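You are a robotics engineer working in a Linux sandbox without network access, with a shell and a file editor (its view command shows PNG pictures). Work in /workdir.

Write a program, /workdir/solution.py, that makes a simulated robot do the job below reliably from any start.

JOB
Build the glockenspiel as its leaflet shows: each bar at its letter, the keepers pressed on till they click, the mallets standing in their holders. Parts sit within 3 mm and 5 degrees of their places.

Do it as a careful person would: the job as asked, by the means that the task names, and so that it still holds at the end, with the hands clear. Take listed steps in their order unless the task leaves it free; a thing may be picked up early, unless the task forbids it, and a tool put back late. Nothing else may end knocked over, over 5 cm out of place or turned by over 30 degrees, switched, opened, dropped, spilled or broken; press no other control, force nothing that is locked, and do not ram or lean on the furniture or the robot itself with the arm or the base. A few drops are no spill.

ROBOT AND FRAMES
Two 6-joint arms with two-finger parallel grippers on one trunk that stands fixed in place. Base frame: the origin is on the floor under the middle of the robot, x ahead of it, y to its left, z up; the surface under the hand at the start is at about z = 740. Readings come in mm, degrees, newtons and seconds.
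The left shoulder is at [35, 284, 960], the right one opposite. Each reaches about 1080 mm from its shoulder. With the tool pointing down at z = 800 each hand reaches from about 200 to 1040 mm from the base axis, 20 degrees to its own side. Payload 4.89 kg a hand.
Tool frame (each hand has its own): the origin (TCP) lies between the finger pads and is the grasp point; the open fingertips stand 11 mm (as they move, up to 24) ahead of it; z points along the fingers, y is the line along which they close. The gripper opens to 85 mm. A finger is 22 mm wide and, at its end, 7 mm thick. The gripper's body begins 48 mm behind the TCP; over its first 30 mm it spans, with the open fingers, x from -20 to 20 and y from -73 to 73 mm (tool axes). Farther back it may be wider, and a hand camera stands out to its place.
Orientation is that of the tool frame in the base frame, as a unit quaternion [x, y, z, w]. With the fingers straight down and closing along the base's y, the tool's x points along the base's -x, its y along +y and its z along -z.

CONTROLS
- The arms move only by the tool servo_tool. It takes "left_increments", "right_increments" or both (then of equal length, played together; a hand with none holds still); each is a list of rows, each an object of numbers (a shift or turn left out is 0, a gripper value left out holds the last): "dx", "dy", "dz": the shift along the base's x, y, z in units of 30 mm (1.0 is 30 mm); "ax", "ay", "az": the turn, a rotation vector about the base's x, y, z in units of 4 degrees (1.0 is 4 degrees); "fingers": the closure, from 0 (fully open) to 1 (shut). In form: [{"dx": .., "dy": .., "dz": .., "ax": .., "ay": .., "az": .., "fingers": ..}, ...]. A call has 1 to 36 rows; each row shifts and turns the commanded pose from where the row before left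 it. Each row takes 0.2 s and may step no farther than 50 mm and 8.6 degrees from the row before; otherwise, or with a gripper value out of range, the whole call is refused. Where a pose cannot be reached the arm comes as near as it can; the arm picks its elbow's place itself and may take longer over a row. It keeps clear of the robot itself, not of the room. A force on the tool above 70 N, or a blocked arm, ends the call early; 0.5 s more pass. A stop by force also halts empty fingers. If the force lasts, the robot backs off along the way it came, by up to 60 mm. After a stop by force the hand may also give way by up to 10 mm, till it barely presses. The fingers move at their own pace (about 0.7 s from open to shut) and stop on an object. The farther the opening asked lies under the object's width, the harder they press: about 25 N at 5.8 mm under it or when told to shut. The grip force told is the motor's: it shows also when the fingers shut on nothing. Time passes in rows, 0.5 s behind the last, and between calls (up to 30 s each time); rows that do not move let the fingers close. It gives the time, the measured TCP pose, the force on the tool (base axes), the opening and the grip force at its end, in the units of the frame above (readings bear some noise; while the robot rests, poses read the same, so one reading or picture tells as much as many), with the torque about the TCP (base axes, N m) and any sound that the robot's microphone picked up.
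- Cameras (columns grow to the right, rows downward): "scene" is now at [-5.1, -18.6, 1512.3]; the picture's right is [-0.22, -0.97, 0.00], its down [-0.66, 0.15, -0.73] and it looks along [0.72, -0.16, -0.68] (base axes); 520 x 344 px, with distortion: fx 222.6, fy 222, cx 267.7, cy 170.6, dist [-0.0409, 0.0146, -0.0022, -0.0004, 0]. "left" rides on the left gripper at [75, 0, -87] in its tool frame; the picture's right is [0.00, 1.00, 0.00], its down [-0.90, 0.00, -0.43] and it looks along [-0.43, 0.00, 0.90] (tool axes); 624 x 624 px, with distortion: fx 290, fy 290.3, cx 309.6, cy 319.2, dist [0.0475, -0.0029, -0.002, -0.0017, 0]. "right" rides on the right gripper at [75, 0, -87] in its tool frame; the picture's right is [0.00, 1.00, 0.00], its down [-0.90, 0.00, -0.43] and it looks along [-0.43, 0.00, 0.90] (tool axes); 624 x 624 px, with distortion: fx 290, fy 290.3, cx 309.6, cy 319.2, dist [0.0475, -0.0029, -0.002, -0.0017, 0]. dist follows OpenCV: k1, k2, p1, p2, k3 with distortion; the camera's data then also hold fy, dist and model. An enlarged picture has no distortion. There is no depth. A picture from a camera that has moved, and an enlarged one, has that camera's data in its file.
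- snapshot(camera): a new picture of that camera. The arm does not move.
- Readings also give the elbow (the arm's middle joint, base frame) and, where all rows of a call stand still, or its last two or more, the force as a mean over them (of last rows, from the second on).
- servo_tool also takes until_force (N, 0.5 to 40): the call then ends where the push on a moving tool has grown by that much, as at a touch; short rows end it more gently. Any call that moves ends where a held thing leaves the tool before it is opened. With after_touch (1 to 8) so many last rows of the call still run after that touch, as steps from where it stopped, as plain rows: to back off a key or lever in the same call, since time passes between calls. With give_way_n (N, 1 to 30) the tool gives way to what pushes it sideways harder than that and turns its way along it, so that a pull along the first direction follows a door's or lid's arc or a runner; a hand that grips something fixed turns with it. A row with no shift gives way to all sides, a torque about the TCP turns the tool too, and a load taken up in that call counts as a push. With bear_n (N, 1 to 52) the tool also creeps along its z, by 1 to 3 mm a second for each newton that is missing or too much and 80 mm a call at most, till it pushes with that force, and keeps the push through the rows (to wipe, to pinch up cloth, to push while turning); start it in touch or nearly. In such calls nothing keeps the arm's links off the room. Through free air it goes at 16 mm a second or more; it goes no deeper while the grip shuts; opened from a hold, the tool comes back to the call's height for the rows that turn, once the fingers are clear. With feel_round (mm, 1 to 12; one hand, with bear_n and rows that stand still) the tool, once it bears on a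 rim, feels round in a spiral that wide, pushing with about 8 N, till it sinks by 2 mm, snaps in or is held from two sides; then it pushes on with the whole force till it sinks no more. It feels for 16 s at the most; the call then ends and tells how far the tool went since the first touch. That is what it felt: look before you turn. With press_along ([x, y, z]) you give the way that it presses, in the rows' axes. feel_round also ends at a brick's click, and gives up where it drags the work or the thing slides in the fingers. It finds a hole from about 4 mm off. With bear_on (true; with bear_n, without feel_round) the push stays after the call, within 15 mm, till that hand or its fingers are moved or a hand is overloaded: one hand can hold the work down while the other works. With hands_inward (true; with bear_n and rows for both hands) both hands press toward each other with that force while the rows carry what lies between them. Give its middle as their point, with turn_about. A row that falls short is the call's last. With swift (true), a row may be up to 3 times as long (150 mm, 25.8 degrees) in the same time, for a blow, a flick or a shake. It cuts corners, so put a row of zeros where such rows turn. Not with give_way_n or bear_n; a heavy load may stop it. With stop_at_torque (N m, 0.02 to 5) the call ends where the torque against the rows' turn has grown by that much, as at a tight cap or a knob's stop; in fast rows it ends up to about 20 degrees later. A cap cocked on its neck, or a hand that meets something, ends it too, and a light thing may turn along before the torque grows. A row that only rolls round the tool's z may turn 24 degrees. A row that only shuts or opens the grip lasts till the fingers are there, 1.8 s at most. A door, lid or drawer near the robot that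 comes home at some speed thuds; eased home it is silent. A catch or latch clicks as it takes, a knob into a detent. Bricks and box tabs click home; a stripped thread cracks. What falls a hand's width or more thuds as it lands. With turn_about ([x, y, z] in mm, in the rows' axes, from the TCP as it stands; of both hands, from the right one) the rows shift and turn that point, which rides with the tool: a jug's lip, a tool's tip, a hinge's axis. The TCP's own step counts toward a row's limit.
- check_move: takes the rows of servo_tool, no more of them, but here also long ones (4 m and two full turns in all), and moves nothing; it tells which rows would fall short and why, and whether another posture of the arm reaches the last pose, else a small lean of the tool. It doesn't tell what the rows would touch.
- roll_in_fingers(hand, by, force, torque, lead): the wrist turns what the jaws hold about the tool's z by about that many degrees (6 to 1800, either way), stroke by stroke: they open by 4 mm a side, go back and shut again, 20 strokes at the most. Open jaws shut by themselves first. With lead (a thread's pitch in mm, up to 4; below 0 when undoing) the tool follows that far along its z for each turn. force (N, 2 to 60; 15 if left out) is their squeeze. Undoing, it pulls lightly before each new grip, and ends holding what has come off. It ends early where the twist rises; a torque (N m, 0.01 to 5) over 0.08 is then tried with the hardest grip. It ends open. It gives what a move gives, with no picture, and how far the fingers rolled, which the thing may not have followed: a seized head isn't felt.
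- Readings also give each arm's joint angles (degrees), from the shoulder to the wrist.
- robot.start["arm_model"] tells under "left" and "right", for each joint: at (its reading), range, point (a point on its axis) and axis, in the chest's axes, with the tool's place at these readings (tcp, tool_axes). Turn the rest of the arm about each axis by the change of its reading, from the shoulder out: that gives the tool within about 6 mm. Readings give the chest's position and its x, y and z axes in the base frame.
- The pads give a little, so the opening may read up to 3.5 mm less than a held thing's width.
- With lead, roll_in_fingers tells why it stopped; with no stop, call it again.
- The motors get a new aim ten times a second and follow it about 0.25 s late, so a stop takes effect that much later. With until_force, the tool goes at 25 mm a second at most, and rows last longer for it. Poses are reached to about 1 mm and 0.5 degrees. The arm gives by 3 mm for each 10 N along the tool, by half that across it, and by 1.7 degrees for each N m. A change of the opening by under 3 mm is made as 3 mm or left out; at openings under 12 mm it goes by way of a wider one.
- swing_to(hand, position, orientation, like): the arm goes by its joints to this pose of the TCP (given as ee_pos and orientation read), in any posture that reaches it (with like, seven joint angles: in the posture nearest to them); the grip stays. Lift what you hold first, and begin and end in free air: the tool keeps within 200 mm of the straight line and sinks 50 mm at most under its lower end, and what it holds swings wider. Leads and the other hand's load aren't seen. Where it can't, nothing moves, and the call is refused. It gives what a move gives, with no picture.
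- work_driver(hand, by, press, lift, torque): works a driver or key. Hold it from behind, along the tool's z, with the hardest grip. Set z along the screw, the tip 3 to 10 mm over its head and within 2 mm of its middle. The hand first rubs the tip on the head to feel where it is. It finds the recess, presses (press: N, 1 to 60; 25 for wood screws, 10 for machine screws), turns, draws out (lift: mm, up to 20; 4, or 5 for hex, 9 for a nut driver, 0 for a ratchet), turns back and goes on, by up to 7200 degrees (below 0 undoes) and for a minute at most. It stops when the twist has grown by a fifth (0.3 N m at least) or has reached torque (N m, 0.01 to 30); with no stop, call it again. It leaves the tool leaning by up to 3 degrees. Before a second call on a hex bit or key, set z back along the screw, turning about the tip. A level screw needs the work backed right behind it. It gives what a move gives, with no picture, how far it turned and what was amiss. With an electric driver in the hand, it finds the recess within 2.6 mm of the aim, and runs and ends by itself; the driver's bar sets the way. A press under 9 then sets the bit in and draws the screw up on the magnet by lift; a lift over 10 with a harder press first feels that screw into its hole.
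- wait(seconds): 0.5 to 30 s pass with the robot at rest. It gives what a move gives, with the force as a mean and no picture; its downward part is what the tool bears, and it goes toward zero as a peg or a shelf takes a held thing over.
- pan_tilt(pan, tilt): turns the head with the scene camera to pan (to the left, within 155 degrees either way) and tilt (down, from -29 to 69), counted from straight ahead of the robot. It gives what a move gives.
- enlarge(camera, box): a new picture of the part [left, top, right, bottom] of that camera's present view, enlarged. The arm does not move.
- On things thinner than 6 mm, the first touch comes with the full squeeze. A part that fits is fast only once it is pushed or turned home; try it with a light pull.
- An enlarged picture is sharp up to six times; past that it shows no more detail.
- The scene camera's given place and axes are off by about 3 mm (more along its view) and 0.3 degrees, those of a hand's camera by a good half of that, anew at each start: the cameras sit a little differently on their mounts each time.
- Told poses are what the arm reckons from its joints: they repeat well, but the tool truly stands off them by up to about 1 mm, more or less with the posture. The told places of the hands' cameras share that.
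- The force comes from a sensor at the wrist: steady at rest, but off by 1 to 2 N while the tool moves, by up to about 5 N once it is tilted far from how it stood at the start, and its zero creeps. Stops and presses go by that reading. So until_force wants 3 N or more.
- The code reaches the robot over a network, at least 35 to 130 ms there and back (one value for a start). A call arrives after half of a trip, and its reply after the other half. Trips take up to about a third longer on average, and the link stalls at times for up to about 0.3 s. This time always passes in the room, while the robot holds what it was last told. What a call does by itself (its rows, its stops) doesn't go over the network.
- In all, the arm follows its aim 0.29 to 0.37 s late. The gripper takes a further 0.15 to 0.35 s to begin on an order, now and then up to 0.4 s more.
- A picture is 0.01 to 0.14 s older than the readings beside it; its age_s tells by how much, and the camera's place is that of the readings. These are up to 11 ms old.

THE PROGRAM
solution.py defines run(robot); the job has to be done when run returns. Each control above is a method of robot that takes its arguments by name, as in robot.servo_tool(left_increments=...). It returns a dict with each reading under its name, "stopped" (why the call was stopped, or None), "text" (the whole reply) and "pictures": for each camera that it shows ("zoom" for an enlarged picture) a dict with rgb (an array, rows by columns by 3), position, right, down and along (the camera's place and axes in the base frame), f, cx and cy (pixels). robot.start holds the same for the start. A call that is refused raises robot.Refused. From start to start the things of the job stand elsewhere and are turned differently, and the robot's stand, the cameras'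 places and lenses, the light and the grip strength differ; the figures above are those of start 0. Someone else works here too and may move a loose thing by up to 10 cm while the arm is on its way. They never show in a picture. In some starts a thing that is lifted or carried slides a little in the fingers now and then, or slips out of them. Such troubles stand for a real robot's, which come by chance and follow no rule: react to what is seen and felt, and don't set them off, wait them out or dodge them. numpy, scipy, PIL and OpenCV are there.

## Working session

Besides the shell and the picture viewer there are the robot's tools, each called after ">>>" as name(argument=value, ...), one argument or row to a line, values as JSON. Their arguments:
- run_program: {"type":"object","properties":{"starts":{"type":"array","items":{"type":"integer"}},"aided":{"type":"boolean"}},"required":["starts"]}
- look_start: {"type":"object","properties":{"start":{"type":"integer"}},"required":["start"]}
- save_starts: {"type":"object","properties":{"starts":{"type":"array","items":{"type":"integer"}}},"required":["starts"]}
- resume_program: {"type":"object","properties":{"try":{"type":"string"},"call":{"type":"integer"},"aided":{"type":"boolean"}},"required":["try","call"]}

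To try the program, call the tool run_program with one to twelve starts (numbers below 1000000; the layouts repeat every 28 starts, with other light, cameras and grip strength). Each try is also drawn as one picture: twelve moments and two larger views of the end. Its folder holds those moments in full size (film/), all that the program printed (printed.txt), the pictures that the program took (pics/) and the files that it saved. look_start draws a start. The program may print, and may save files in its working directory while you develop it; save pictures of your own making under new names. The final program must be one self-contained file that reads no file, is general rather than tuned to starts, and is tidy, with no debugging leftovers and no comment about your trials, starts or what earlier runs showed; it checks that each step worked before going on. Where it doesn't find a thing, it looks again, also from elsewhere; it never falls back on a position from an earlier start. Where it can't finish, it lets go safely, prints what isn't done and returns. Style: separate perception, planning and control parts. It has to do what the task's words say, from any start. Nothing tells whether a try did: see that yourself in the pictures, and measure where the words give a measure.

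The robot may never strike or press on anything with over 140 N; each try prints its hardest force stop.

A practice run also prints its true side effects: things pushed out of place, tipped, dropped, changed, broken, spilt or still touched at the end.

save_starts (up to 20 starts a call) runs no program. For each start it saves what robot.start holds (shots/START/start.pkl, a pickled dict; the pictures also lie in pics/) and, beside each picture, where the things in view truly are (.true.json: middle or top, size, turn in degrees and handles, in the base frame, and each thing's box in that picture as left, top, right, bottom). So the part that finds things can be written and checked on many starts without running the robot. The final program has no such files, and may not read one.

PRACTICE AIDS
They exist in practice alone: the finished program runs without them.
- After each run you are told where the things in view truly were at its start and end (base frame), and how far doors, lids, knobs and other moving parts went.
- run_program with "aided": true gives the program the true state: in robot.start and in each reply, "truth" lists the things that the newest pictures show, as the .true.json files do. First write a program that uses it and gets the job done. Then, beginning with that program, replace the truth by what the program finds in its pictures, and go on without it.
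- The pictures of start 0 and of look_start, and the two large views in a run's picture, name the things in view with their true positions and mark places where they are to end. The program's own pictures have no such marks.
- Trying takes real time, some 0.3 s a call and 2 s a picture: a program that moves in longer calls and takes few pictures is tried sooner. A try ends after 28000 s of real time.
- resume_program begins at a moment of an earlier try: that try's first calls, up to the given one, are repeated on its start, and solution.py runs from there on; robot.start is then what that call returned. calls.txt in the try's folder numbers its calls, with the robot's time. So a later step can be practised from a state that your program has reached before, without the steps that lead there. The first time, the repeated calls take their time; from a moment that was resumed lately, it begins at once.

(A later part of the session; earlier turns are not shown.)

```bash
cd /workdir && ls && wc -l src/*.py && cat src/e_plan.py
```

```text
ba1.py
cols.py
dev.py
drop.py
e0.py
e1.py
e2.py
e3.py
e4.py
e5.py
e6.py
e7.py
e8.py
e9.py
ed.py
lg.sh
lib0.py
lib1.py
lint.py
m2.py
m3.py
m4.py
m5.py
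main.py
mk.py
mo.py
mp.py
p1.py
pics
reach.py
runs
sets.pkl
shots
sm.sh
solution.py
src
src_025
src_033
src_049
start0
t1.py
t10.py
t11.py
t12.py
t13.py
t14.py
t15.py
t16.py
t17.py
t18.py
t19.py
t2.py
t20.py
t21.py
t22.py
t23.py
t24.py
t25.py
t26.py
t3.py
t4.py
t5.py
t6.py
t7.py
t8.py
t9.py
tools.py
v
   84 src/a_base.py
  162 src/b_kit.py
  183 src/c_see.py
  320 src/d_find.py
  274 src/e_plan.py
  127 src/f_move.py
  438 src/g_job.py
 1588 total


# =============================================================================
# Planning
# =============================================================================
CLEARANCE = 9.0
PACE = 30.0


class Reach:
    """Tells how far an arm is from being stretched out."""

    def __init__(self, model, chest):
        points, axes = np.array(model["point"], float), np.array(model["axis"], float)
        sideways = axes[1] / length(axes[1])
        flat = points - np.outer(points @ sideways, sideways)
        self.base = points[0] + chest
        self.links = length(flat[3] - flat[1]) + length(flat[4] - flat[3])
        self.offset = (points[5] - points[0]) @ sideways
        self.forearm_to_wrist = length(flat[6] - flat[5] - axes[6] * ((flat[6] - flat[5]) @ axes[6]))
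        self.wrist_to_tip = abs((np.array(model["tcp"]) - points[5]) @ axes[6]) + FINGERTIP

    def spare(self, hand):
        up = hand[:3, 2]
        wrist = hand[:3, 3] + up * self.wrist_to_tip - self.base
        heading = np.arctan2(wrist[1], wrist[0]) - np.arcsin(np.clip(self.offset / length(wrist[:2]), -1, 1))
        ahead = np.array([np.cos(heading), np.sin(heading), 0])
        link = np.cross([-ahead[1], ahead[0], 0], up)
        end = wrist - self.forearm_to_wrist * link / length(link)
        return self.links - np.hypot(end @ ahead, end[2])

    def drawn_in(self, hand, margin=4.0):
        """The pose, moved towards the arm's base if it is out of reach."""
        for _ in range(3):
            inward = (self.base - hand[:3, 3]) * [1, 1, 0]
            hand = shifted(hand, inward / length(inward) * max(0.0, margin - self.spare(hand)))
        return hand


def glide(start, end, pace=PACE):
    """Poses along a straight way, one for each row, slow at both ends."""
    turn = angles(end) - angles(start)
    shift = end[:3, 3] - start[:3, 3]
    tcp_way = length(shift) + np.radians(np.abs(turn).sum()) * FINGERTIP
    count = int(np.ceil(max(tcp_way / pace, np.abs(turn).sum() / 5.0, 1)))
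    shares = (1 - np.cos(np.pi * np.arange(1, count + 1) / count)) / 2
    return [pose(start[:3, 3] + share * shift, *(angles(start) + share * turn)) for share in shares]


def leaning_back(reach, point, upright):
    """The hand pose `upright`, given from the point, leaned about it as far as the arm's reach calls for."""
    heading = bearing(reach.base - point)
    for lean in range(0, 41, 4):
        hand = pose(point, heading, lean) @ pose(yaw=-heading) @ upright
        if reach.spare(hand) > 12:
            break
    return hand


def viewpoint(reach, point, distance, yaw=0.0, pitch=0.0, roll=0.0):
    """The hand pose whose camera shows the point clear of the fingers."""
    upright = pose((0, 0, 0), yaw, pitch, roll) @ pose((75 - 0.14 * distance, 0, distance - 111))
    return leaning_back(reach, point, upright)


@dataclass(eq=False)
class Hold:
    """A hand's pose in a part's axes; it still grips when it is `slack` mm higher."""
    pose: np.ndarray
    cost: float
    slack: float


def flat_holds(kind, depth, alongs, pitches, rolls):
    """Holds across a felt or a bar, with the fingertips' middle at `depth(pitch)`."""
    for along, aside, pitch, roll in itertools.product(alongs, (0, -2.5, 2.5), pitches, rolls):
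        where = pose((along, aside, depth(pitch)), 0, pitch, roll)
        edges = place(where, lattice((-11, 11), (-kind.width / 2, kind.width / 2)))[..., 2]
        bite = kind.corners[:, 2].max() - edges.min(0).max()
        yield Hold(where, 0.3 * abs(along) + 4 * abs(aside) + 0.4 * abs(pitch) * (kind is FELT), bite - 2.5)


def holds(part, cramped):
    """The ways to hold a part; fewer if it is to go among others."""
    def corner_at(height):
        return lambda pitch: height + 11 * abs(np.sin(np.radians(pitch)))

    if part.kind is FELT:
        alongs, pitches = ((0, -38, 38), (0, -10)) if cramped else (range(-114, 115, 19), (15, 0, -10, -25))
        return list(flat_holds(FELT, corner_at(0.5), alongs, pitches, (0,)))
    if part.kind in BARS:
        choices = [((0,), (0, -10, -15, -20, -25), (0, -5, 5, -10, 10))]
        if not cramped:
            alongs = np.linspace(-1, 1, 11) * (part.kind.size / 2 - 10)
            choices += [((0, -12), (-25, -33), (-13, 13, -16, 16)), (alongs, (30, 15, 0, -15, -30), (0, -10, 10))]
        return [hold for choice in choices for hold in flat_holds(part.kind, lambda pitch: -4, *choice)]
    if part.kind.family == "edge":
        alongs = np.linspace(-1, 1, 9) * (part.kind.size / 2 - 12)
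        return [replace(hold, pose=pose(yaw=yaw) @ hold.pose) for yaw in (0, 180)
                for hold in flat_holds(part.kind, corner_at(-11), alongs, (15, 0, -15), (0, -12, 12))]
    if part.kind is MALLET:
        return [Hold(pose((0, 0, along), 0, pitch) @ pose((0, 0, -4), yaw), 0.3 * abs(along), 5.5)
                for along in ((0,) if cramped else (0, 35, -35, -70, -100))
                for pitch, yaw in ((-50, 0), (-90, 0), (-90, 180))]
    if tilt(part.pose) < 45:
        return [Hold(pose((-0.16 * pitch, 0, corner_at(-4.5)(pitch)), 0, pitch), 0, 3 if cramped else 8)
                for pitch in (0, -10, -15, -20, -25, -30)]
    level = pose(pitch=-tilt(part.pose))
    by_sides = [Hold(level @ pose((-along * np.sign(lean), 0, 1), 0, lean) @ pose(yaw=yaw), along, 8)
                for lean in (35, -35) for along in (2, 5) for yaw in (0, 180)]
    by_ends = [Hold(level @ pose(yaw=yaw) @ pose((aside, 0, -3.5)), abs(aside), 8)
               for yaw in (90, -90) for aside in (0, -7, 7)]
    return by_sides + by_ends


def twins(kind, where):
    """The poses in which the part looks as it does at this one."""
    if kind.family == "edge":
        return [where]
    spins = kind in (KEEPER, MALLET) and abs(where[2, 2]) > 0.7
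    return [where @ pose(yaw=yaw) for yaw in range(0, 360, 15 if spins else 180)]


@dataclass(eq=False)
class Transfer:
    """A hand takes a part at `start` and brings it to `end`; `hold` is the hand's pose in the part's axes."""
    cost: float
    hand: object
    kind: Kind
    hold: np.ndarray
    slack: float
    start: np.ndarray
    end: np.ndarray


class Planner:
    """Chooses the hand, the hold and, where one hold won't do, a place for changing it."""

    def __init__(self, hands, loose, filled):
        self.hands, self.loose, self.filled = hands, loose, filled
        self.blocked, self.balls = [], []

    def strain(self, hand, frame, where):
        """How awkward a pose is for the hand; without end if it is out of reach or the hand would hit something."""
        spare = min(hand.reach.spare(where), hand.reach.spare(raised(where, 30))) if where[2, 2] > 0.5 else 0
        if spare < 9:
            return np.inf
        yaw, pitch, roll = angles(where)
        local = inverse(frame) @ where
        body = place(local, HAND_BODY)
        hits = np.any(body[:, 2] < skyline(body)) or np.any(body[:, 0] > LEAFLET_X)
        for x, y, z in place(inverse(local), np.reshape(self.balls, (-1, 3))):
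            hits |= -120 < x < 80 and abs(y) < 95 and z > -20
        if hits or abs(yaw) > 125:
            return np.inf
        return 0.2 * abs(pitch) + 0.5 * abs(roll) + 0.02 * abs(yaw) + 0.4 * max(22 - spare, 0)

    def crowding(self, part, frame, hand):
        """How much of the fingers, and of some room around them, would be within other things."""
        room = place(hand, finger_points(part.kind.width + PLAY + 3) * (1.15, 1, 1))
        crowded = np.zeros(len(room), bool)
        for other in self.loose:
            if length(other.middle - hand[:3, 3]) < other.kind.size + 30:
                crowded |= other.contains(room)
        if part.picture and part.foot > frame[2, 3] + TABLE_Z + 4:
            local = place(inverse(frame), room)
            crowded |= cluttered(part.picture, room) & (local[:, 2] < MAT_Z + 17) & ~over_plate(local, -3)
        return crowded.sum()

    def grips(self, part, frame, hold, cramped):
        """Cost, part pose and lift of each way to take the part by this hold, the fingers clear of the ground."""
        plate = frame[2, 3]
        for start in twins(part.kind, part.pose):
            if (start @ hold.pose)[2, 2] < 0.5:
                continue
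            fingers = place(start @ hold.pose, finger_points(part.kind.width + PLAY))
            if part.foot < plate + TABLE_Z + 4:
                floor = np.where(over_board(part, fingers, plate + MAT_Z), MAT_Z, TABLE_Z)
            else:
                floor = ground(place(inverse(frame), fingers), self.filled)
            lift = max((plate + floor + 1.2 - fingers[:, 2]).max(), 0)
            hand = raised(start @ hold.pose, lift)
            failures = sum(length(np.concatenate(difference(hand, other))) < 15 for other in self.blocked)
            if lift <= hold.slack and not (failures and cramped):
                yield hold.cost + 3 * lift + 40 * failures + self.crowding(part, frame, hand), start, lift

    def transfer(self, part, frame, ends, cramped):
        """The easiest way to bring the part to one of these (cost, pose) pairs, or None."""
        best, least = None, np.inf
        for hold in sorted(holds(part, cramped), key=lambda hold: hold.cost):
            grips = list(self.grips(part, frame, hold, cramped)) if hold.cost + min(ends, key=first)[0] < least else []
            for hand in self.hands if grips else ():
                take, start, lift = min(((cost + self.strain(hand, frame, raised(start @ hold.pose, lift)), start, lift)
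                                         for cost, start, lift in grips), key=first)
                if take >= least:
                    continue
                held = inverse(start) @ raised(start @ hold.pose, lift)
                puts = [(cost + self.strain(hand, frame, end @ held) + length(difference(start, end)[1]) / 45, end)
                        for cost, end in ends]
                put, end = min(puts, key=first)
                if take + put < least:
                    least = take + put
                    best = Transfer(least, hand, part.kind, held, hold.slack - lift, start, end)
        return best

    def to_seat(self, part, frame, seat):
        """The way straight into the seat, or None."""
        if part.kind is not seat.kind or tilt(part.pose) > 45 and part.kind is KEEPER:
            return None
        rolls = (0, -5, 5, -10, 10, -15, 15, -20, 20) if seat.kind is FELT else (0,)
        ends = [(0.5 * abs(roll), resting(seat.kind, end @ pose(roll=roll), Part(seat.kind, end).foot))
                for end in twins(seat.kind, frame @ seat.pose) for roll in rolls]
        return self.transfer(part, frame, ends, cramped=True)

    def to_press(self, frame, top):
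        """The hand and its pose for pressing with the shut fingertips on a keeper's top."""
        ends = [top @ pose(pitch=pitch) @ pose((9 * (pitch < 0), 0, 0)) for pitch in range(0, -31, -5)]
        choices = [(self.strain(hand, frame, end), hand, end) for hand in self.hands for end in ends]
        cost, hand, end = min(choices, key=first)
        if cost == np.inf:
            raise Trouble("it is out of reach")
        return hand, end

    def to_spot(self, part, frame, seat, spots):
        """The way to the spot from which the part gets to its seat best."""
        ends = []
        for spot in spots:
            onward = self.to_seat(Part(part.kind, spot), frame, seat)
            ends += [((onward.cost if onward else 200) + cost, resting(part.kind, end, Part(part.kind, spot).foot))
                     for cost, end in ways_to_set_down(part, frame, spot)]
        return self.transfer(part, frame, ends, cramped=False) if ends else None


def ways_to_set_down(part, frame, spot):
    """Cost and pose for letting go of the part at a spot. A toppled one is tipped to fall the right way up."""
    if part.kind is KEEPER and tilt(part.pose) > 45:
        righted = [(0, pose(spot[:3, 3], yaw, tilt(part.pose) - 70)) for yaw in range(0, 360, 30)]
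        return righted + [(50, pose(spot[:3, 3], yaw, tilt(part.pose))) for yaw in (120, 180, 240)]
    if part.kind.family == "edge":
        face_known = not over_plate(place(inverse(frame), part.middle), 20)
        return [(0, spot @ pose(yaw=yaw, roll=30 * face_known)) for yaw in (0, 180)]
    return [(0, end) for end in twins(part.kind, spot)]


def carry_height(move, frame, start, end):
    """The height over the plate at which the held part clears all under the hand's way from `start` to `end`."""
    body = place(inverse(move.hold), np.vstack([move.kind.corners * share for share in (0.2, 0.6, 1)]))
    way = [start, *glide(start, end, 10)]
    return max(skyline(place(inverse(frame) @ hand, body)).max() for hand in way) + CLEARANCE


def first(items):
    return items[0]


def resting(kind, where, level):
    """The pose, raised or lowered till the part's lowest point is at this level."""
    return raised(where, level - Part(kind, where).foot)


def free_spots(kind, frame, rack_slots, others):
    """Poses at which a part can be put down clear of the others: on the mat before the frame, or on a rack."""
    lying = pose(yaw=90, pitch=88 if kind is MALLET else 0)
    spots = [resting(kind, frame @ pose((x, y, 0)) @ lying, frame[2, 3] + MAT_Z)
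             for x in (-130, -160) for y in ((-100, -20, 60) if kind is KEEPER else (-20,))]
    if kind in BARS:
        spots = [*rack_slots, *spots]

    def spine(part):
        ends = part.corners[np.argsort(part.kind.corners[:, np.ptp(part.kind.corners, axis=0).argmax()])[[0, -1]]]
        return np.linspace(*ends, 30)[:, :2]

    return [spot for spot in spots if all(
        length(spine(Part(kind, spot))[:, None] - spine(other), axis=2).min() > 24 for other in others)]
```

```bash
cd /workdir && cat src/g_job.py
```

```text
# =============================================================================
# The job
# =============================================================================
TRIES = 12
CARRY_Z, OVER_MALLETS_Z, LANE_X = 62.0, 250.0, -145.0
OVERVIEWS = ((830, -160), (830, -380), (700, -250), (800, 0))
CALIBRATION_VIEWS = ((0, 0, 0), (80, 0, 0), (0, -32, 0), (0, -10, 25), (-60, -10, 0))
SURVEYS = (lattice((-165, -20), (-300, -20, 260)).reshape(-1, 3),
           lattice((-260, -90, 30), (-400, -160, 120, 360)).reshape(-1, 3))
QUARTERS = [box(85, 110, 0) + (x, y, 0) for x in (-85, 55) for y in (-95, 95)]
PECKS = {FELT: ((0, 0), (0, 1), (0, -1), (0, 2), (0, -2), (1, 0), (-1, 0), (1, 1), (-1, 1), (1, -1), (-1, -1)),
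         MALLET: ((0, 0), (2, 0), (-2, 0), (0, 2), (0, -2), (2, 2), (-2, 2), (2, -2), (-2, -2))}
LETTER_ROW = box(18, 148, 0) + LETTERS.mean(0)


class Builder:
    """Finds each part, brings it to its seat and checks it there."""

    def __init__(self, robot):
        self.hands = {side: Hand(robot, side) for side in ("right", "left")}
        self.hand = self.hands["right"]
        self.frame = pose((0, 0, ROUGH_TABLE_HEIGHT - TABLE_Z))
        self.loose, self.rack_slots, self.filled = [], [], []
        self.planner = Planner(list(self.hands.values()), self.loose, self.filled)
        self.held = None

    # ---- getting about ----
    def level(self, z):
        return self.frame[2, 3] + z

    def clear_height(self):
        return self.level(OVER_MALLETS_Z if self.planner.balls else CARRY_Z + 10)

    def park(self, hand):
        hand.travel(pose((480, 480 * np.sign(hand.reach.base[1]), 1020)), self.clear_height() + 40, gap=0)

    def use(self, hand):
        if hand is not self.hand:
            self.park(self.hand)
            self.hand = hand

    def view(self, point, distance, yaw=0.0):
        """Brings a camera over the point; the hand in use does it unless the other has to lean much less."""
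        if length((point - self.frame[:3, 3])[:2]) < 330:
            distance = max(distance, self.clear_height() + 111 - point[2])
        views = {hand: viewpoint(hand.reach, point, distance, yaw) for hand in self.hands.values()}
        self.use(min(views, key=lambda hand: tilt(views[hand]) + 10 * (hand is not self.hand)))
        self.hand.travel(views[self.hand], self.clear_height())

    # ---- the frame ----
    def find_frame(self):
        """Seeks the frame from several places; tells whether it was found."""
        for x, y in OVERVIEWS:
            point = np.array([x, y * -np.sign(self.hand.reach.base[1]), self.level(0)])
            self.hand.travel(viewpoint(self.hand.reach, point, 390 if self.planner.balls else 340), self.clear_height())
            frame = search_frame(self.hand.look(box(400, 400, 0) + point), self.level(0))
            if frame is not None:
                self.frame = frame
                return True
        return False

    def calibrate_camera(self, hand):
        """Looks at the letters from several sides, for the camera's mounting, its colours and the frame's height."""
        self.use(hand)
        side = np.sign(hand.reach.base[1])
        point, pictures = place(self.frame, (-80, 40 * side, 0)), []
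        for yaw, pitch, roll in CALIBRATION_VIEWS:
            hand.move(viewpoint(hand.reach, point, 210, yaw, pitch, -side * roll))
            pictures.append(hand.look(place(self.frame, LETTER_ROW)))
        hand.mount, self.frame = calibrate(pictures, self.frame)
        hand.gains = colour_gains(pictures[0], self.frame)

    def track(self):
        """Takes the frame's pose anew from its letters; tells whether they showed."""
        frame = track_frame(self.hand.look(place(self.frame, LETTER_ROW)), self.frame)
        if frame is not None:
            self.frame = frame
        return frame is not None

    def check_frame(self):
        """Looks whether the frame stands where it did, and seeks it if not."""
        for _ in range(2):
            self.view(place(self.frame, LETTERS.mean(0)), 260)
            if self.track() or not self.find_frame():
                return

    # ---- finding parts ----
    def is_seated(self, part):
        """Whether this is one of the parts that are already in."""
        seats = [self.frame @ seat.pose for seat in self.filled if seat.kind.family == part.kind.family]
        return any(length(part.picture.at_height(part.middle, seat[2, 3]) - seat[:3, 3]) < 12
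                   and (part.kind not in BARS or abs(part.pose[:3, 0] @ seat[:3, 0]) > 0.99) for seat in seats)

    def note(self, parts):
        """Adds these to the loose parts, in place of poorer sightings of the same ones."""
        for part in parts:
            known = [other for other in self.loose
                     if other.kind.family == part.kind.family and length((other.middle - part.middle)[:2]) < 10]
            if not self.is_seated(part) and all(part.support > other.support - 0.1 for other in known):
                self.loose[:] = [other for other in self.loose if other not in known] + [part]

    def look_from_side(self, bar):
        """Looks at a bar on its edge from the robot's side of it, for its true height and for its face."""
        where = bar.pose @ pose(yaw=180 * (bar.pose[0, 1] > 0))
        heading = angles(where)[0]
        self.view(place(pose(bar.middle, heading), (0, 130, 0)), 200, (heading + 90) % 180 - 90)
        return fit_from_side(self.hand.look(bar.surroundings(25)), bar.kind, where)

    def examine(self, hint):
        """Looks closely at a place where a part was seen; gives the part that is there, if any."""
        self.loose.remove(hint)
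        self.view(hint.middle, 170 + 0.45 * hint.kind.size)
        area = hint.surroundings(50 if hint.kind.family == "edge" else 25)
        parts = find_parts(self.hand.look(area), self.frame, area, hint.kind)
        self.note(parts)
        parts = [part for part in parts if part in self.loose and part.kind is hint.kind]
        if not parts:
            return None
        part = min(parts, key=lambda part: length(part.middle - hint.middle))
        self.loose.remove(part)
        if part.kind.family == "edge":
            return self.look_from_side(part)
        part = grounded(part, self.frame[2, 3])
        if part.kind is KEEPER and tilt(part.pose) < 45 and shows_hole(part):
            part.pose = part.pose @ pose(pitch=180)
        return part

    def locate(self, seat, near):
        """Finds a loose part for the seat, first where one was seen, then all over the table."""
        kinds = (seat.kind, ON_EDGE.get(seat.kind, seat.kind))
        views = [(kind, point, yaw + turn) for turn in (0, -40) for kind in dict.fromkeys(kinds)
                 for points, yaw in zip(SURVEYS, (0, 20))
                 for point in sorted(place(self.frame, points), key=lambda point: length(point - near))]
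        while True:
            for _ in range(12):
                hints = [part for part in self.loose if part.kind in kinds]
                if not hints:
                    break
                part = self.examine(min(hints, key=lambda hint: (hint.support < 0.7, length(hint.middle - near))))
                if part:
                    return part
            if not views:
                raise Lost(f"no {seat.kind.name} is to be seen")
            kind, point, yaw = views.pop(0)
            self.view(point, 300, yaw)
            for area in (QUARTERS if kind is KEEPER else [box(170, 210, 0)]) + point:
                self.note(find_parts(self.hand.look(area), self.frame, area, kind))

    # ---- handling parts ----
    def take(self, move):
        """Looks at the part once more from close by, grips it and lifts it a little."""
        hand, kind = move.hand, move.kind
        self.use(hand)
        hand.travel(move.start @ move.hold @ pose((0, 0, 30)), self.clear_height(), gap=kind.width + PLAY)
        level = np.abs(move.start[2, :3])
        picture = hand.look(Part(kind, move.start).surroundings(8))
        spread = np.r_[1.5 - 1.2 * level, 0.1 + 1.0 * level] * (0.02 if kind is FELT else 1, 1, 1, 1, 1, 1)
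        part = fit_part(picture, kind, move.start, spread, 3.0)
        if part.support < 0.3:
            raise Trouble(f"the {kind.name} is no longer where it was")
        grip = part.pose @ move.hold
        hand.settle(grip @ pose((0, 0, 30)))
        unloaded = hand.force[2]
        self.planner.blocked.append(grip)
        if hand.feel(grip[:3, 3] - hand.pose[:3, 3], 5, step=2) > np.clip(move.slack, 1.5, 4):
            raise Trouble(f"something is in the way of the fingers at the {kind.name}")
        if not hand.reading["stopped"]:
            hand.settle(grip)
        hand.set_gap(0)
        if not hand.holds(kind):
            raise Trouble(f"the fingers missed the {kind.name}")
        grip = hand.pose
        hand.feel((0, 0, 16), 12, step=4)
        if unloaded - hand.force[2] > 4.5:
            hand.move(grip)
            raise Trouble(f"the {kind.name} does not come along")
        self.planner.blocked.clear()
        move.hold = inverse(part.pose) @ grip
        move.hold[1, 3] = 0
        self.held = move
        self.check_grip(kind)
        if kind in BARS and abs(part.foot - self.level(RACK_Z)) < 2:
            self.rack_slots.append(part.pose)

    def carry(self, move, end):
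        """Brings the held part to `end`, or as far over it as its way calls for; its lowest point keeps one level."""
        hand, kind = move.hand, move.kind
        level = max(self.level(carry_height(move, self.frame, hand.pose, end @ move.hold)), Part(kind, end).foot)

        def levelled(where):
            return resting(kind, where @ inverse(move.hold), level) @ move.hold

        start = levelled(hand.pose)
        hand.follow([*glide(hand.pose, start), *map(levelled, glide(start, levelled(end @ move.hold)))])
        self.check_grip(kind)

    def line_up(self, move, end):
        """Brings the held part low over the mat to before the frame: a mallet as it lies, the others to their seats."""
        now = inverse(self.frame) @ move.hand.pose @ inverse(move.hold)
        if move.kind is FELT or over_plate(now[:3, 3]):
            return
        if move.kind is MALLET or now[0, 3] > LANE_X + 30:
            self.carry(move, self.frame @ shifted(now, (LANE_X - now[0, 3], 0, 0)))
        if move.kind is not MALLET:
            self.carry(move, self.frame @ shifted(end, (LANE_X - end[0, 3], 0, 0)))

    def check_grip(self, kind):
        if not self.hand.holds(kind):
            raise Trouble(f"the {kind.name} slipped out of the fingers")

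    def measure_hold(self, move):
        """Sees how the part now sits in the fingers."""
        hand = move.hand
        guess = Part(move.kind, hand.pose @ inverse(move.hold))
        part = fit_held(hand.look(guess.surroundings(8)), move.kind, guess.pose, hand.gap)
        move.hold = inverse(part.pose) @ hand.pose

    def sight(self, move, end):
        """Holds the part where the camera also shows the frame's letters, and measures both."""
        hand = move.hand
        camera = (end @ move.hold @ hand.camera_in_hand)[:3, 3]
        places = [resting(move.kind, self.frame @ shifted(end, (-back, 0, 0)), self.level(CARRY_Z))
                  for back in np.arange(0, 141, 20) + max(camera[0] + 112, 0)]
        letters = place(self.frame, LETTERS)
        places.sort(key=lambda over: hand.would_show(shifted(over @ move.hold, (10, 0, 0)), letters).sum() < 4)
        for over in places[:4]:
            self.carry(move, over)
            if self.track():
                return self.stand_mallet(move, end) if move.kind is MALLET else self.measure_hold(move)
        raise Trouble("the frame's letters do not show")

    def stand_mallet(self, move, end):
        """Stands the mallet on the plate before the holders, and measures where its end is."""
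        hand = move.hand
        self.carry(move, self.frame @ shifted(end, (-60 - end[0, 3], 0, 0)))
        hand.move(raised(hand.pose, 25 - CARRY_Z))
        hand.feel((0, 0, -40), 3, step=1.5)
        if not hand.reading["stopped"]:
            raise Trouble("the mallet does not meet the plate")
        self.track()
        guess = Part(MALLET_FOOT, resting(MALLET, hand.pose @ inverse(move.hold), self.level(0)))
        part = fit_mallet_end(hand.look(guess.surroundings(20)), guess.pose)
        move.hold = inverse(part.pose) @ hand.pose
        hand.move(raised(hand.pose, HOLDER_Z + 12))

    def lower(self, seat, home):
        """Lowers the held part into its seat, feeling for the way in; tells whether it went in."""
        hand, above = self.hand, raised(home, seat.depth + 3)
        hand.travel(above, hand.pose[2, 3] - 1)
        on_pins = seat.kind not in PECKS
        for x, y in PECKS.get(seat.kind, [(0, 0)]):
            self.check_grip(seat.kind)
            if hand.pose[2, 3] < above[2, 3] - 5:
                hand.move(raised(hand.pose, above[2, 3] - hand.pose[2, 3]))
            hand.settle(shifted(above, self.frame[:3, :3] @ (x, y, 0)))
            hand.feel((0, 0, -seat.depth - 6), seat.push)
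            if on_pins and hand.pose[2, 3] - home[2, 3] > seat.slack:
                hand.bear(10, feel_round=4)
            if hand.pose[2, 3] - home[2, 3] < seat.slack:
                return True
        return False

    def insert(self, move, seat):
        """Puts the held part into its seat and lets go; tells whether it clicked."""
        end = inverse(self.frame) @ move.end
        self.line_up(move, end)
        for _ in range(3):
            self.sight(move, end)
            if self.lower(seat, self.frame @ end @ move.hold):
                break
        else:
            raise Trouble("it does not go in")
        if seat.kind is MALLET:
            self.planner.balls.append(place(seat.pose, (0, 0, MALLET_HEAD)))
        clicked = seat.kind is KEEPER and (self.hand.heard_click() or self.press(22) or self.press(30))
        self.release(seat.kind)
        return clicked

    def press(self, force):
        """Presses down; tells whether something clicked."""
        self.hand.bear(force)
        return self.hand.heard_click()

    def press_keeper(self, seat):
        """Presses the seat's keeper with the shut fingertips; tells whether it is home."""
        hand, end = self.planner.to_press(self.frame, self.frame @ seat.pose @ pose((0, 0, 7)))
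        self.use(hand)
        hand.travel(raised(end, 12), self.clear_height(), gap=0)
        hand.settle(raised(end, 12))
        hand.feel((0, 0, -16), 5)
        home = self.press(35) or hand.pose[2, 3] - end[2, 3] < 0.8
        hand.move(raised(hand.pose, 20))
        return home

    def spots(self, kind):
        return free_spots(kind, self.frame, self.rack_slots, self.loose)

    def put_down(self, move):
        """Sets the held part down at the end of its transfer, by touch."""
        self.carry(move, move.end)
        self.measure_hold(move)
        home = move.end @ move.hold
        move.hand.move(raised(home, 15))
        move.hand.feel((0, 0, -19), 3, step=1.5)
        self.release(move.kind)
        self.loose.append(Part(move.kind, move.end))

    def release(self, kind):
        """Opens the fingers a little and backs off along them."""
        self.held = None
        self.hand.set_gap(max(kind.width, self.hand.gap) + (5 if kind in BARS else PLAY))
        self.hand.move(self.hand.pose @ pose((0, 0, 60 if kind is MALLET else 40)))

    def let_go(self):
        """After trouble: puts down what the hand still holds, and gets clear."""
        move, hand, self.held = self.held, self.hand, None
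        if move and hand.holds(move.kind):
            ends = [move.start, *(end for spot in self.spots(move.kind) for end in twins(move.kind, spot))]
            move.end = min(ends, key=lambda end: self.planner.strain(hand, self.frame, end @ move.hold))
            self.put_down(move)
        elif hand.squeezes:
            hand.set_gap(hand.gap + PLAY)
            hand.move(hand.pose @ pose((0, 0, 40)))

    # ---- seats ----
    def is_filled(self, seat):
        """Looks, if need be from two places, whether the seat's part sits in it."""
        x, y, _ = seat.pose[:3, 3]
        for aside in (0, -1 if y > 0 else 1):
            if seat.kind is MALLET:
                self.view(place(self.frame, (x - 25, y + 50 - 30 * aside, 100)), 260)
            else:
                self.view(place(self.frame, (-25, y + 50 * aside, FELT_Z)), 200 + 0.35 * seat.kind.size)
            self.track()
            due = Part(seat.kind, self.frame @ seat.pose)
            if sits(self.hand.look(due.surroundings(20 if seat.kind is MALLET else 10)), seat.kind, due.pose):
                return True
        return False

    def put_in(self, move, seat):
        """Takes the part and seats it; a click or a look has to bear that out."""
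        self.take(move)
        clicked = self.insert(move, seat)
        if not clicked and not (self.is_filled(seat) and (seat.kind is not KEEPER or self.press_keeper(seat))):
            if seat.kind is MALLET:
                self.planner.balls.pop()
            self.loose.append(Part(seat.kind, self.frame @ seat.pose))
            raise Trouble("it does not sit right")
        self.filled.append(seat)

    def advance(self, part, seat):
        """Brings the part into its seat, or else to where it is easier to take."""
        if move := self.planner.to_seat(part, self.frame, seat):
            self.put_in(move, seat)
        elif move := self.planner.to_spot(part, self.frame, seat, self.spots(part.kind)):
            self.take(move)
            self.put_down(move)
        else:
            raise Trouble("it is out of reach")

    def fill(self, seat):
        """Works at the seat till its part is in; after trouble, the frame and the part are sought anew."""
        near, upset = place(self.frame, seat.pose[:3, 3] * (0, 2, 0) + (-120, 0, 0)), False
        for _ in range(TRIES):
            try:
                if upset:
                    self.let_go()
                    self.check_frame()
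                self.advance(self.locate(seat, near), seat)
                upset = False
            except Trouble as trouble:
                print(f"{seat.name}: {trouble}")
                upset = True
            if seat in self.filled:
                return
            near = self.hand.pose[:3, 3]
        raise Trouble(f"the {seat.name} could not be put in")

    def ease_upright(self, head, lean):
        """Guides a leaning mallet's head to its place with the fingers loosely round it, so that it stands free."""
        hand, clear = self.hand, pose((0, 0, 30))
        around = leaning_back(hand.reach, head, pose((0, 0, -6), bearing(lean) % 180 - 90))
        hand.travel(shifted(around, lean) @ clear, self.clear_height(), gap=27)
        hand.settle(shifted(around, lean) @ clear)
        hand.move(shifted(around, lean), pace=10)
        hand.move(shifted(around, -0.2 * lean), pace=1.5)
        hand.settle(around)
        hand.move(around @ clear, pace=5)

    def straighten_mallets(self):
        """Looks at the mallets' heads, from two places by turns, and eases each mallet off the wall of its holder."""
        for attempt in range(TRIES):
            self.hand.set_gap(0)
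            self.view(place(self.frame, (-25, -115 + 15 * (attempt % 2), 100)), 260)
            self.track()
            heads = place(self.frame, self.planner.balls)
            picture = self.hand.look(np.vstack([box(35, 35, 0) + head for head in heads]))
            lean, head = max(((head_offset(picture, head), head) for head in heads), key=lambda pair: length(pair[0]))
            if length(lean) < 3.5:
                return
            if length(lean) < 18:
                self.ease_upright(head, lean)
        raise Trouble("a mallet does not stand upright")

    def prepare(self):
        self.park(self.hands["left"])
        self.hand.set_gap(0)
        if not self.find_frame():
            raise Lost("the frame is not to be seen")
        for side in ("left", "right"):
            self.calibrate_camera(self.hands[side])

    def build(self):
        self.prepare()
        for seat in SEATS:
            self.fill(seat)
        self.straighten_mallets()

    def withdraw(self):
        """Puts down anything still held, or failing that lets go of it, and takes the hand away from the work."""
        for step in (self.let_go, self.let_go, partial(self.park, self.hand)):
            with suppress(Trouble):
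                step()


def run(robot):
    builder = Builder(robot)
    try:
        builder.build()
        print("The glockenspiel is built.")
    except (Trouble, Lost) as trouble:
        print(f"Not finished: {trouble}.")
        for seat in SEATS:
            if seat not in builder.filled:
                print(f"Not put in: {seat.name}.")
    builder.withdraw()
```

```bash
cd /workdir && cat src/a_base.py src/b_kit.py src/f_move.py
```

```text
"""Builds the glockenspiel of the leaflet: felts, bars, keepers, mallets.

Units are mm, degrees and newtons. A pose is a 4 x 4 matrix in the base frame.
A hand's pose is that of its shut fingertips; unturned, the fingers point down
and close along y, and the camera rides on the -x side.
"""
import itertools
from contextlib import suppress
from dataclasses import dataclass, replace
from functools import partial

import cv2
import numpy as np
from scipy import ndimage
from scipy.optimize import least_squares
from scipy.spatial.transform import Rotation


class Trouble(Exception):
    """A step did not go as planned."""


class Lost(Exception):
    """A thing is nowhere to be seen."""


# =============================================================================
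# Geometry
# =============================================================================
def pose(xyz=(0, 0, 0), yaw=0.0, pitch=0.0, roll=0.0):
    result = np.eye(4)
    result[:3, :3] = Rotation.from_euler("ZXY", [yaw, roll, pitch], degrees=True).as_matrix()
    result[:3, 3] = xyz
    return result


def angles(where):
    """Yaw, pitch and roll of a pose."""
    yaw, roll, pitch = Rotation.from_matrix(where[:3, :3]).as_euler("ZXY", degrees=True)
    return np.array([yaw, pitch, roll])


def tilt(where):
    """The angle between a pose's z axis and the upright."""
    return np.degrees(np.arccos(np.clip(where[2, 2], -1, 1)))


def bearing(vector):
    """The yaw at which a vector points."""
    return np.degrees(np.arctan2(vector[1], vector[0]))


def nudged(where, change):
    """The pose after a shift along and a turn about its own axes."""
    step = np.eye(4)
    step[:3, :3] = Rotation.from_rotvec(change[3:], degrees=True).as_matrix()
    step[:3, 3] = change[:3]
    return where @ step


def shifted(where, shift):
    return pose(shift) @ where


def raised(where, height):
    return shifted(where, (0, 0, height))


def place(where, points):
    return np.asarray(points, float) @ where[:3, :3].T + where[:3, 3]


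def difference(start, end):
    """Shift and rotation vector, in base axes, from one pose to another."""
    turn = Rotation.from_matrix(end[:3, :3] @ start[:3, :3].T).as_rotvec(degrees=True)
    return end[:3, 3] - start[:3, 3], turn


def lattice(xs, ys, zs=(0.0,)):
    return np.stack(np.meshgrid(xs, ys, zs, indexing="ij"), -1).astype(float)


inverse = np.linalg.inv
length = np.linalg.norm


def box(half_x, half_y, half_z):
    return lattice((-half_x, half_x), (-half_y, half_y), (-half_z, half_z)).reshape(-1, 3)


def ring(radius, z, x=0.0):
    turn = np.linspace(0, 2 * np.pi, max(4 * round(1.3 * radius), 12), endpoint=False)
    return np.stack([x + radius * np.cos(turn), radius * np.sin(turn), np.full(len(turn), z)], 1)


# =============================================================================
# The robot's hand
# =============================================================================
FINGERTIP = 23.6
FULL_GAP = 85.0
SERVO_SHIFT, SERVO_TURN = 1.0, 0.5
TCP_IN_HAND = pose((0, 0, FINGERTIP), pitch=180)
HAND_BODY = np.vstack([lattice((-93, -66), (-25, 0, 25), (109,)).reshape(-1, 3),
                       lattice((-20, 20), (-60, 60), (71,)).reshape(-1, 3), [[58, -25, 89], [58, 25, 89]]])
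PLAY = 7.0


def finger_points(gap):
    """Points, in the hand's axes, of the pads, of the way they close and of the fingers behind them."""
    pad = lattice(np.linspace(-11, 11, 7), (-2.5, 0, 3.5, 7), (0, 5, 10)).reshape(-1, 3)
    back = lattice(np.linspace(-8, 8, 5), (10, 13), (7, 15, 25)).reshape(-1, 3)
    finger = np.vstack([pad, back]) + (0, gap / 2, gap ** 2 / 1000)
    return np.vstack([finger, finger * (1, -1, 1)])


# =============================================================================
# The kit. The frame's origin lies on its plate amid the pins; its x points
# away from the letters and its y towards the low C. Felts and bars lie along
# their own x; keepers and mallets stand along their own z. A bar that has come
# to stand on its edge is a kind of its own: it hangs from its origin and faces y.
# =============================================================================
@dataclass(frozen=True, eq=False)
class Kind:
    """A sort of part: `solids` are convex point sets, `marks` flat figures on it."""
    family: str
    name: str
    width: float
    solids: tuple
    marks: tuple = ()

    @property
    def corners(self):
        return np.vstack(self.solids)

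    @property
    def size(self):
        return np.ptp(self.corners, axis=0).max()


NOTES = ("low C", "D", "E", "F", "G", "A", "B", "high C")
DOT_HUES = np.array([2, 24, 48, 105, 175, 228, 295, 342])
BAR_LENGTHS = 160 * 2 ** (-np.array([0, 2, 4, 5, 7, 9, 11, 12]) / 24)
HOLE_OFFSETS = 0.276 * BAR_LENGTHS
STATIONS = 133.0 - 38.0 * np.arange(8)
PINS = np.c_[np.r_[HOLE_OFFSETS, -HOLE_OFFSETS], np.r_[STATIONS, STATIONS]]
HOLDERS = np.array([[22, -180.7], [-30, -180.7]])
TAPER = 0.05
LETTERS = np.array([[-88.74, 133.78, 0], [-86.60, 95.68, 0], [-84.54, 57.91, 0],
                    [-81.59, 20.08, 0], [-80.55, -18.48, 0], [-78.73, -56.61, 0],
                    [-76.23, -94.31, 0], [-74.15, -132.09, 0]])
ROUGH_TABLE_HEIGHT = 740.0
LEAFLET_X = 170.0
TABLE_Z, MAT_Z, RACK_Z, CHANNEL_Z, FELT_Z, HOLDER_Z, PIN_Z = -21.0, -13.0, -5.0, 19.0, 29.0, 30.0, 43.0

FELT = Kind("felt", "felt strip", 10, (box(150, 5, 5),))
BARS = tuple(Kind("bar", f"{note} bar", 25, (box(span / 2, 12.5, 2.5),),
                  (ring(8, 2.5), ring(2.5, 2.5, -hole), ring(2.5, 2.5, hole), box(span / 2, 12.5, 0) + [0, 0, 2.5]))
             for note, span, hole in zip(NOTES, BAR_LENGTHS, HOLE_OFFSETS))
ON_EDGE = {bar: Kind("edge", bar.name, 5, (box(span / 2, 2.5, 12.5) - [0, 0, 12.5],), (box(span / 2, 2.5, 0),))
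           for bar, span in zip(BARS, BAR_LENGTHS)}
KEEPER = Kind("keeper", "keeper", 13, (np.vstack([ring(6.5, -7), ring(6.5, 5), ring(4.2, 7)]),))
MALLET_HEAD, MALLET_END = 75.0, -132.0
MALLET = Kind("mallet", "mallet", 8,
              (np.vstack([ring(11 * np.cos(a), MALLET_HEAD + 11 * np.sin(a)) for a in np.radians(range(-85, 90, 10))]),
               np.vstack([ring(4, MALLET_HEAD - 11), ring(4, MALLET_END + 1), ring(3, MALLET_END)])))
MALLET_FOOT = replace(MALLET, solids=(np.minimum(MALLET.solids[1], (4, 4, MALLET_END + 25)),))


@dataclass(eq=False)
class Part:
    """A part as it was seen; `support` is the share of its outline that the picture bears out."""
    kind: Kind
    pose: np.ndarray
    support: float = 1.0
    picture: object = None

    @property
    def middle(self):
        return self.pose[:3, 3]

    @property
    def corners(self):
        return place(self.pose, self.kind.corners)

    @property
    def foot(self):
        return self.corners[:, 2].min()

    def contains(self, points):
        """Which of these points lie within the part's own box."""
        local = place(inverse(self.pose), points)
        return np.all((local > self.kind.corners.min(0)) & (local < self.kind.corners.max(0)), axis=-1)

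    def surroundings(self, margin):
        """The corners of a level box around the part."""
        low, high = self.corners.min(0), self.corners.max(0)
        return box(*((high - low) / 2 + (margin, margin, 0))) + (low + high) / 2


@dataclass(frozen=True, eq=False)
class Seat:
    """A part's place in the frame.

    The part is guided over the last `depth` mm, and is in if under the force `push` it lacks at most `slack` mm.
    """
    name: str
    kind: Kind
    pose: np.ndarray
    depth: float
    slack: float
    push: float


SEATS = (Seat("far felt strip", FELT, pose((49, 0, CHANNEL_Z + 5), 87.22), 4, 1.5, 12),
         Seat("near felt strip", FELT, pose((-49, 0, CHANNEL_Z + 5), 92.78), 4, 1.5, 12),
         *(Seat(bar.name, bar, pose((0, y, FELT_Z + 2.5)), 14, 3.5, 7) for bar, y in zip(BARS, STATIONS)),
         *(Seat(f"keeper of {note}", KEEPER, pose((x, y, FELT_Z + 12.2)), 9, 4, 7)
           for note, x, y in zip(NOTES, HOLE_OFFSETS, STATIONS)),
         Seat("far mallet", MALLET, pose((*HOLDERS[0], -MALLET_END)), 30, 8, 4),
         Seat("near mallet", MALLET, pose((*HOLDERS[1], -MALLET_END)), 30, 8, 4))


def over_plate(points, margin=0.0):
    """Whether points, given in the frame's axes, lie over its plate."""
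    x, y = points[..., 0], points[..., 1]
    return (np.abs(x) - TAPER * y < 90 + margin) & (np.abs(y + 20) < 180 + margin)


def ground(points, seats):
    """The height of the mat, the frame and the parts in these seats under points given in the frame's axes."""
    def around(places, radius):
        return length(points[:, None, :2] - places, axis=2).min(1) < radius

    across = np.where(np.abs(points[:, 1]) < 158, np.abs(points[:, 0]) - TAPER * points[:, 1], np.inf)
    heights = np.select([around(PINS, 4), around(HOLDERS, 11), np.abs(across - 49) < 7.5, np.abs(across - 43) < 16,
                         over_plate(points)], [PIN_Z, HOLDER_Z, CHANNEL_Z + 4, CHANNEL_Z, 0], MAT_Z)
    for seat in seats:
        covered = np.all(np.abs(place(inverse(seat.pose), points)[:, :2]) < seat.kind.corners[:, :2].max(0), axis=1)
        heights[covered] = np.maximum(heights[covered], place(seat.pose, seat.kind.corners)[:, 2].max())
    return heights


def skyline(points):
    """The height that the hand's body or a carried part has to keep at points given in the frame's axes."""
    across = np.where(over_plate(points, 10), np.abs(points[:, 0]), np.inf)
    return np.select([across < 65, across < 95], [PIN_Z + 10, FELT_Z + 10], 15)


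# =============================================================================
# Control
# =============================================================================
class Hand:
    """One arm with its gripper and camera."""

    def __init__(self, robot, side):
        self.robot, self.side = robot, side
        self.reading = robot.start
        self.reach = Reach(robot.start["arm_model"][side], np.array(robot.start["chest position"]))
        self.mount, self.gains = np.zeros(6), np.ones(3)
        self.first_picture = Picture(robot.start["pictures"][side])
        self.camera_in_hand = inverse(self.pose) @ self.first_picture.camera

    @property
    def pose(self):
        tcp = pose(self.reading[f"{self.side}_ee_pos"])
        tcp[:3, :3] = Rotation.from_quat(self.reading[f"{self.side}_orientation"]).as_matrix()
        return tcp @ inverse(TCP_IN_HAND)

    @property
    def gap(self):
        return self.reading[f"{self.side}_finger_gap"]

    @property
    def force(self):
        return np.array(self.reading[f"{self.side}_ft_force"])

    def order(self, control, **arguments):
        try:
            return control(**arguments)
        except self.robot.Refused as refusal:
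            raise Trouble(f"the robot refused: {refusal}") from refusal

    def as_first_seen(self, where, points):
        """Points that stand to the first picture as these would to a picture taken from `where`."""
        return place(self.first_picture.camera @ inverse(where @ self.camera_in_hand), points)

    def would_show(self, where, points):
        return self.first_picture.shows(self.as_first_seen(where, points))

    def look(self, points):
        """An enlarged picture of that part of the view which holds these points."""
        pixels = self.first_picture.pixels(self.as_first_seen(self.pose, points))
        size = np.array(self.first_picture.rgb.shape[1::-1])
        low, high = np.clip(pixels.min(0) - 8, 0, size), np.clip(pixels.max(0) + 8, 0, size)
        side = np.clip((high - low).max(), size.min() / 6, size.min())
        corner = np.clip((low + high - side) / 2, 0, size - side)
        window = [int(edge) for edge in (*corner, *(corner + side))]
        reply = self.order(self.robot.enlarge, camera=self.side, box=window)
        return Picture(reply["pictures"]["zoom"], self.mount, self.gains)

    def play(self, rows, **options):
        """Runs rows in as many calls as they need; tells whether a force stopped them."""
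        for done in range(0, len(rows), 36):
            options[f"{self.side}_increments"] = rows[done:done + 36]
            self.reading = self.order(self.robot.servo_tool, **options)
            if self.reading["stopped"]:
                return True
        return False

    def rows_through(self, poses):
        tcps = [where @ TCP_IN_HAND for where in (self.pose, *poses)]
        return [row(*difference(a, b)) for a, b in zip(tcps, tcps[1:])]

    def follow(self, path, gap=None):
        """Goes through free air along these poses, a row for each."""
        rows = self.rows_through([self.reach.drawn_in(where) for where in path])
        if gap is not None:
            rows[0]["fingers"] = 1 - gap / FULL_GAP
        if self.play(rows):
            raise Trouble(f"a move was stopped: {self.reading['stopped']}")

    def move(self, *targets, gap=None, pace=PACE):
        """Glides to each of these poses in turn."""
        self.follow([where for ends in zip((self.pose, *targets), targets) for where in glide(*ends, pace)], gap)

    def travel(self, target, height, gap=None):
        """Goes up to this height, across, and down to the target."""
        start = self.pose
        corners = [raised(end, height - end[2, 3]) for end in (start, target) if end[2, 3] < height - 2]
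        self.move(*corners, target, gap=gap)

    def settle(self, target):
        """Takes out what is left of the way to the target, in the servo's smallest steps."""
        if length(difference(self.pose, target)[0]) > 6:
            self.move(target)
        for _ in range(4):
            shift, turn = difference(self.pose @ TCP_IN_HAND, target @ TCP_IN_HAND)
            if length(shift) > 8:
                raise Trouble(f"the {self.side} hand does not get to its place")
            shift = np.round(shift / SERVO_SHIFT) * SERVO_SHIFT * (np.abs(shift) > 0.6 * SERVO_SHIFT)
            turn = np.round(turn / SERVO_TURN) * SERVO_TURN * (np.abs(turn) > 0.6 * SERVO_TURN)
            if not (shift.any() or turn.any()):
                return
            self.play([row(shift, turn), {}])

    def set_gap(self, gap):
        self.play([{"fingers": 1 - gap / FULL_GAP}])

    @property
    def squeezes(self):
        return self.reading[f"{self.side}_gripper_force"] > 5

    def holds(self, kind):
        return self.squeezes and kind.width - 4 < self.gap < kind.width + 2.5

    def feel(self, way, force, step=1.0):
        """Goes this way till it meets that force; tells how many mm of the way are left."""
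        goal, count = self.pose[:3, 3] + way, int(np.ceil(length(way) / step))
        self.play([row(np.divide(way, count))] * count, until_force=force)
        return (goal - self.pose[:3, 3]) @ way / length(way)

    def bear(self, force, **options):
        """Pushes straight down with this force for a second."""
        self.play([{}] * 5, bear_n=force, press_along=[0, 0, -1], **options)

    def heard_click(self):
        return any(line.startswith("heard") and ("snap" in line or "click" in line)
                   for line in self.reading["text"].splitlines())


def row(shift, turn=(0, 0, 0)):
    values = [*np.divide(shift, 30), *np.divide(turn, 4)]
    return {name: float(value) for name, value in zip(("dx", "dy", "dz", "ax", "ay", "az"), values)}
```

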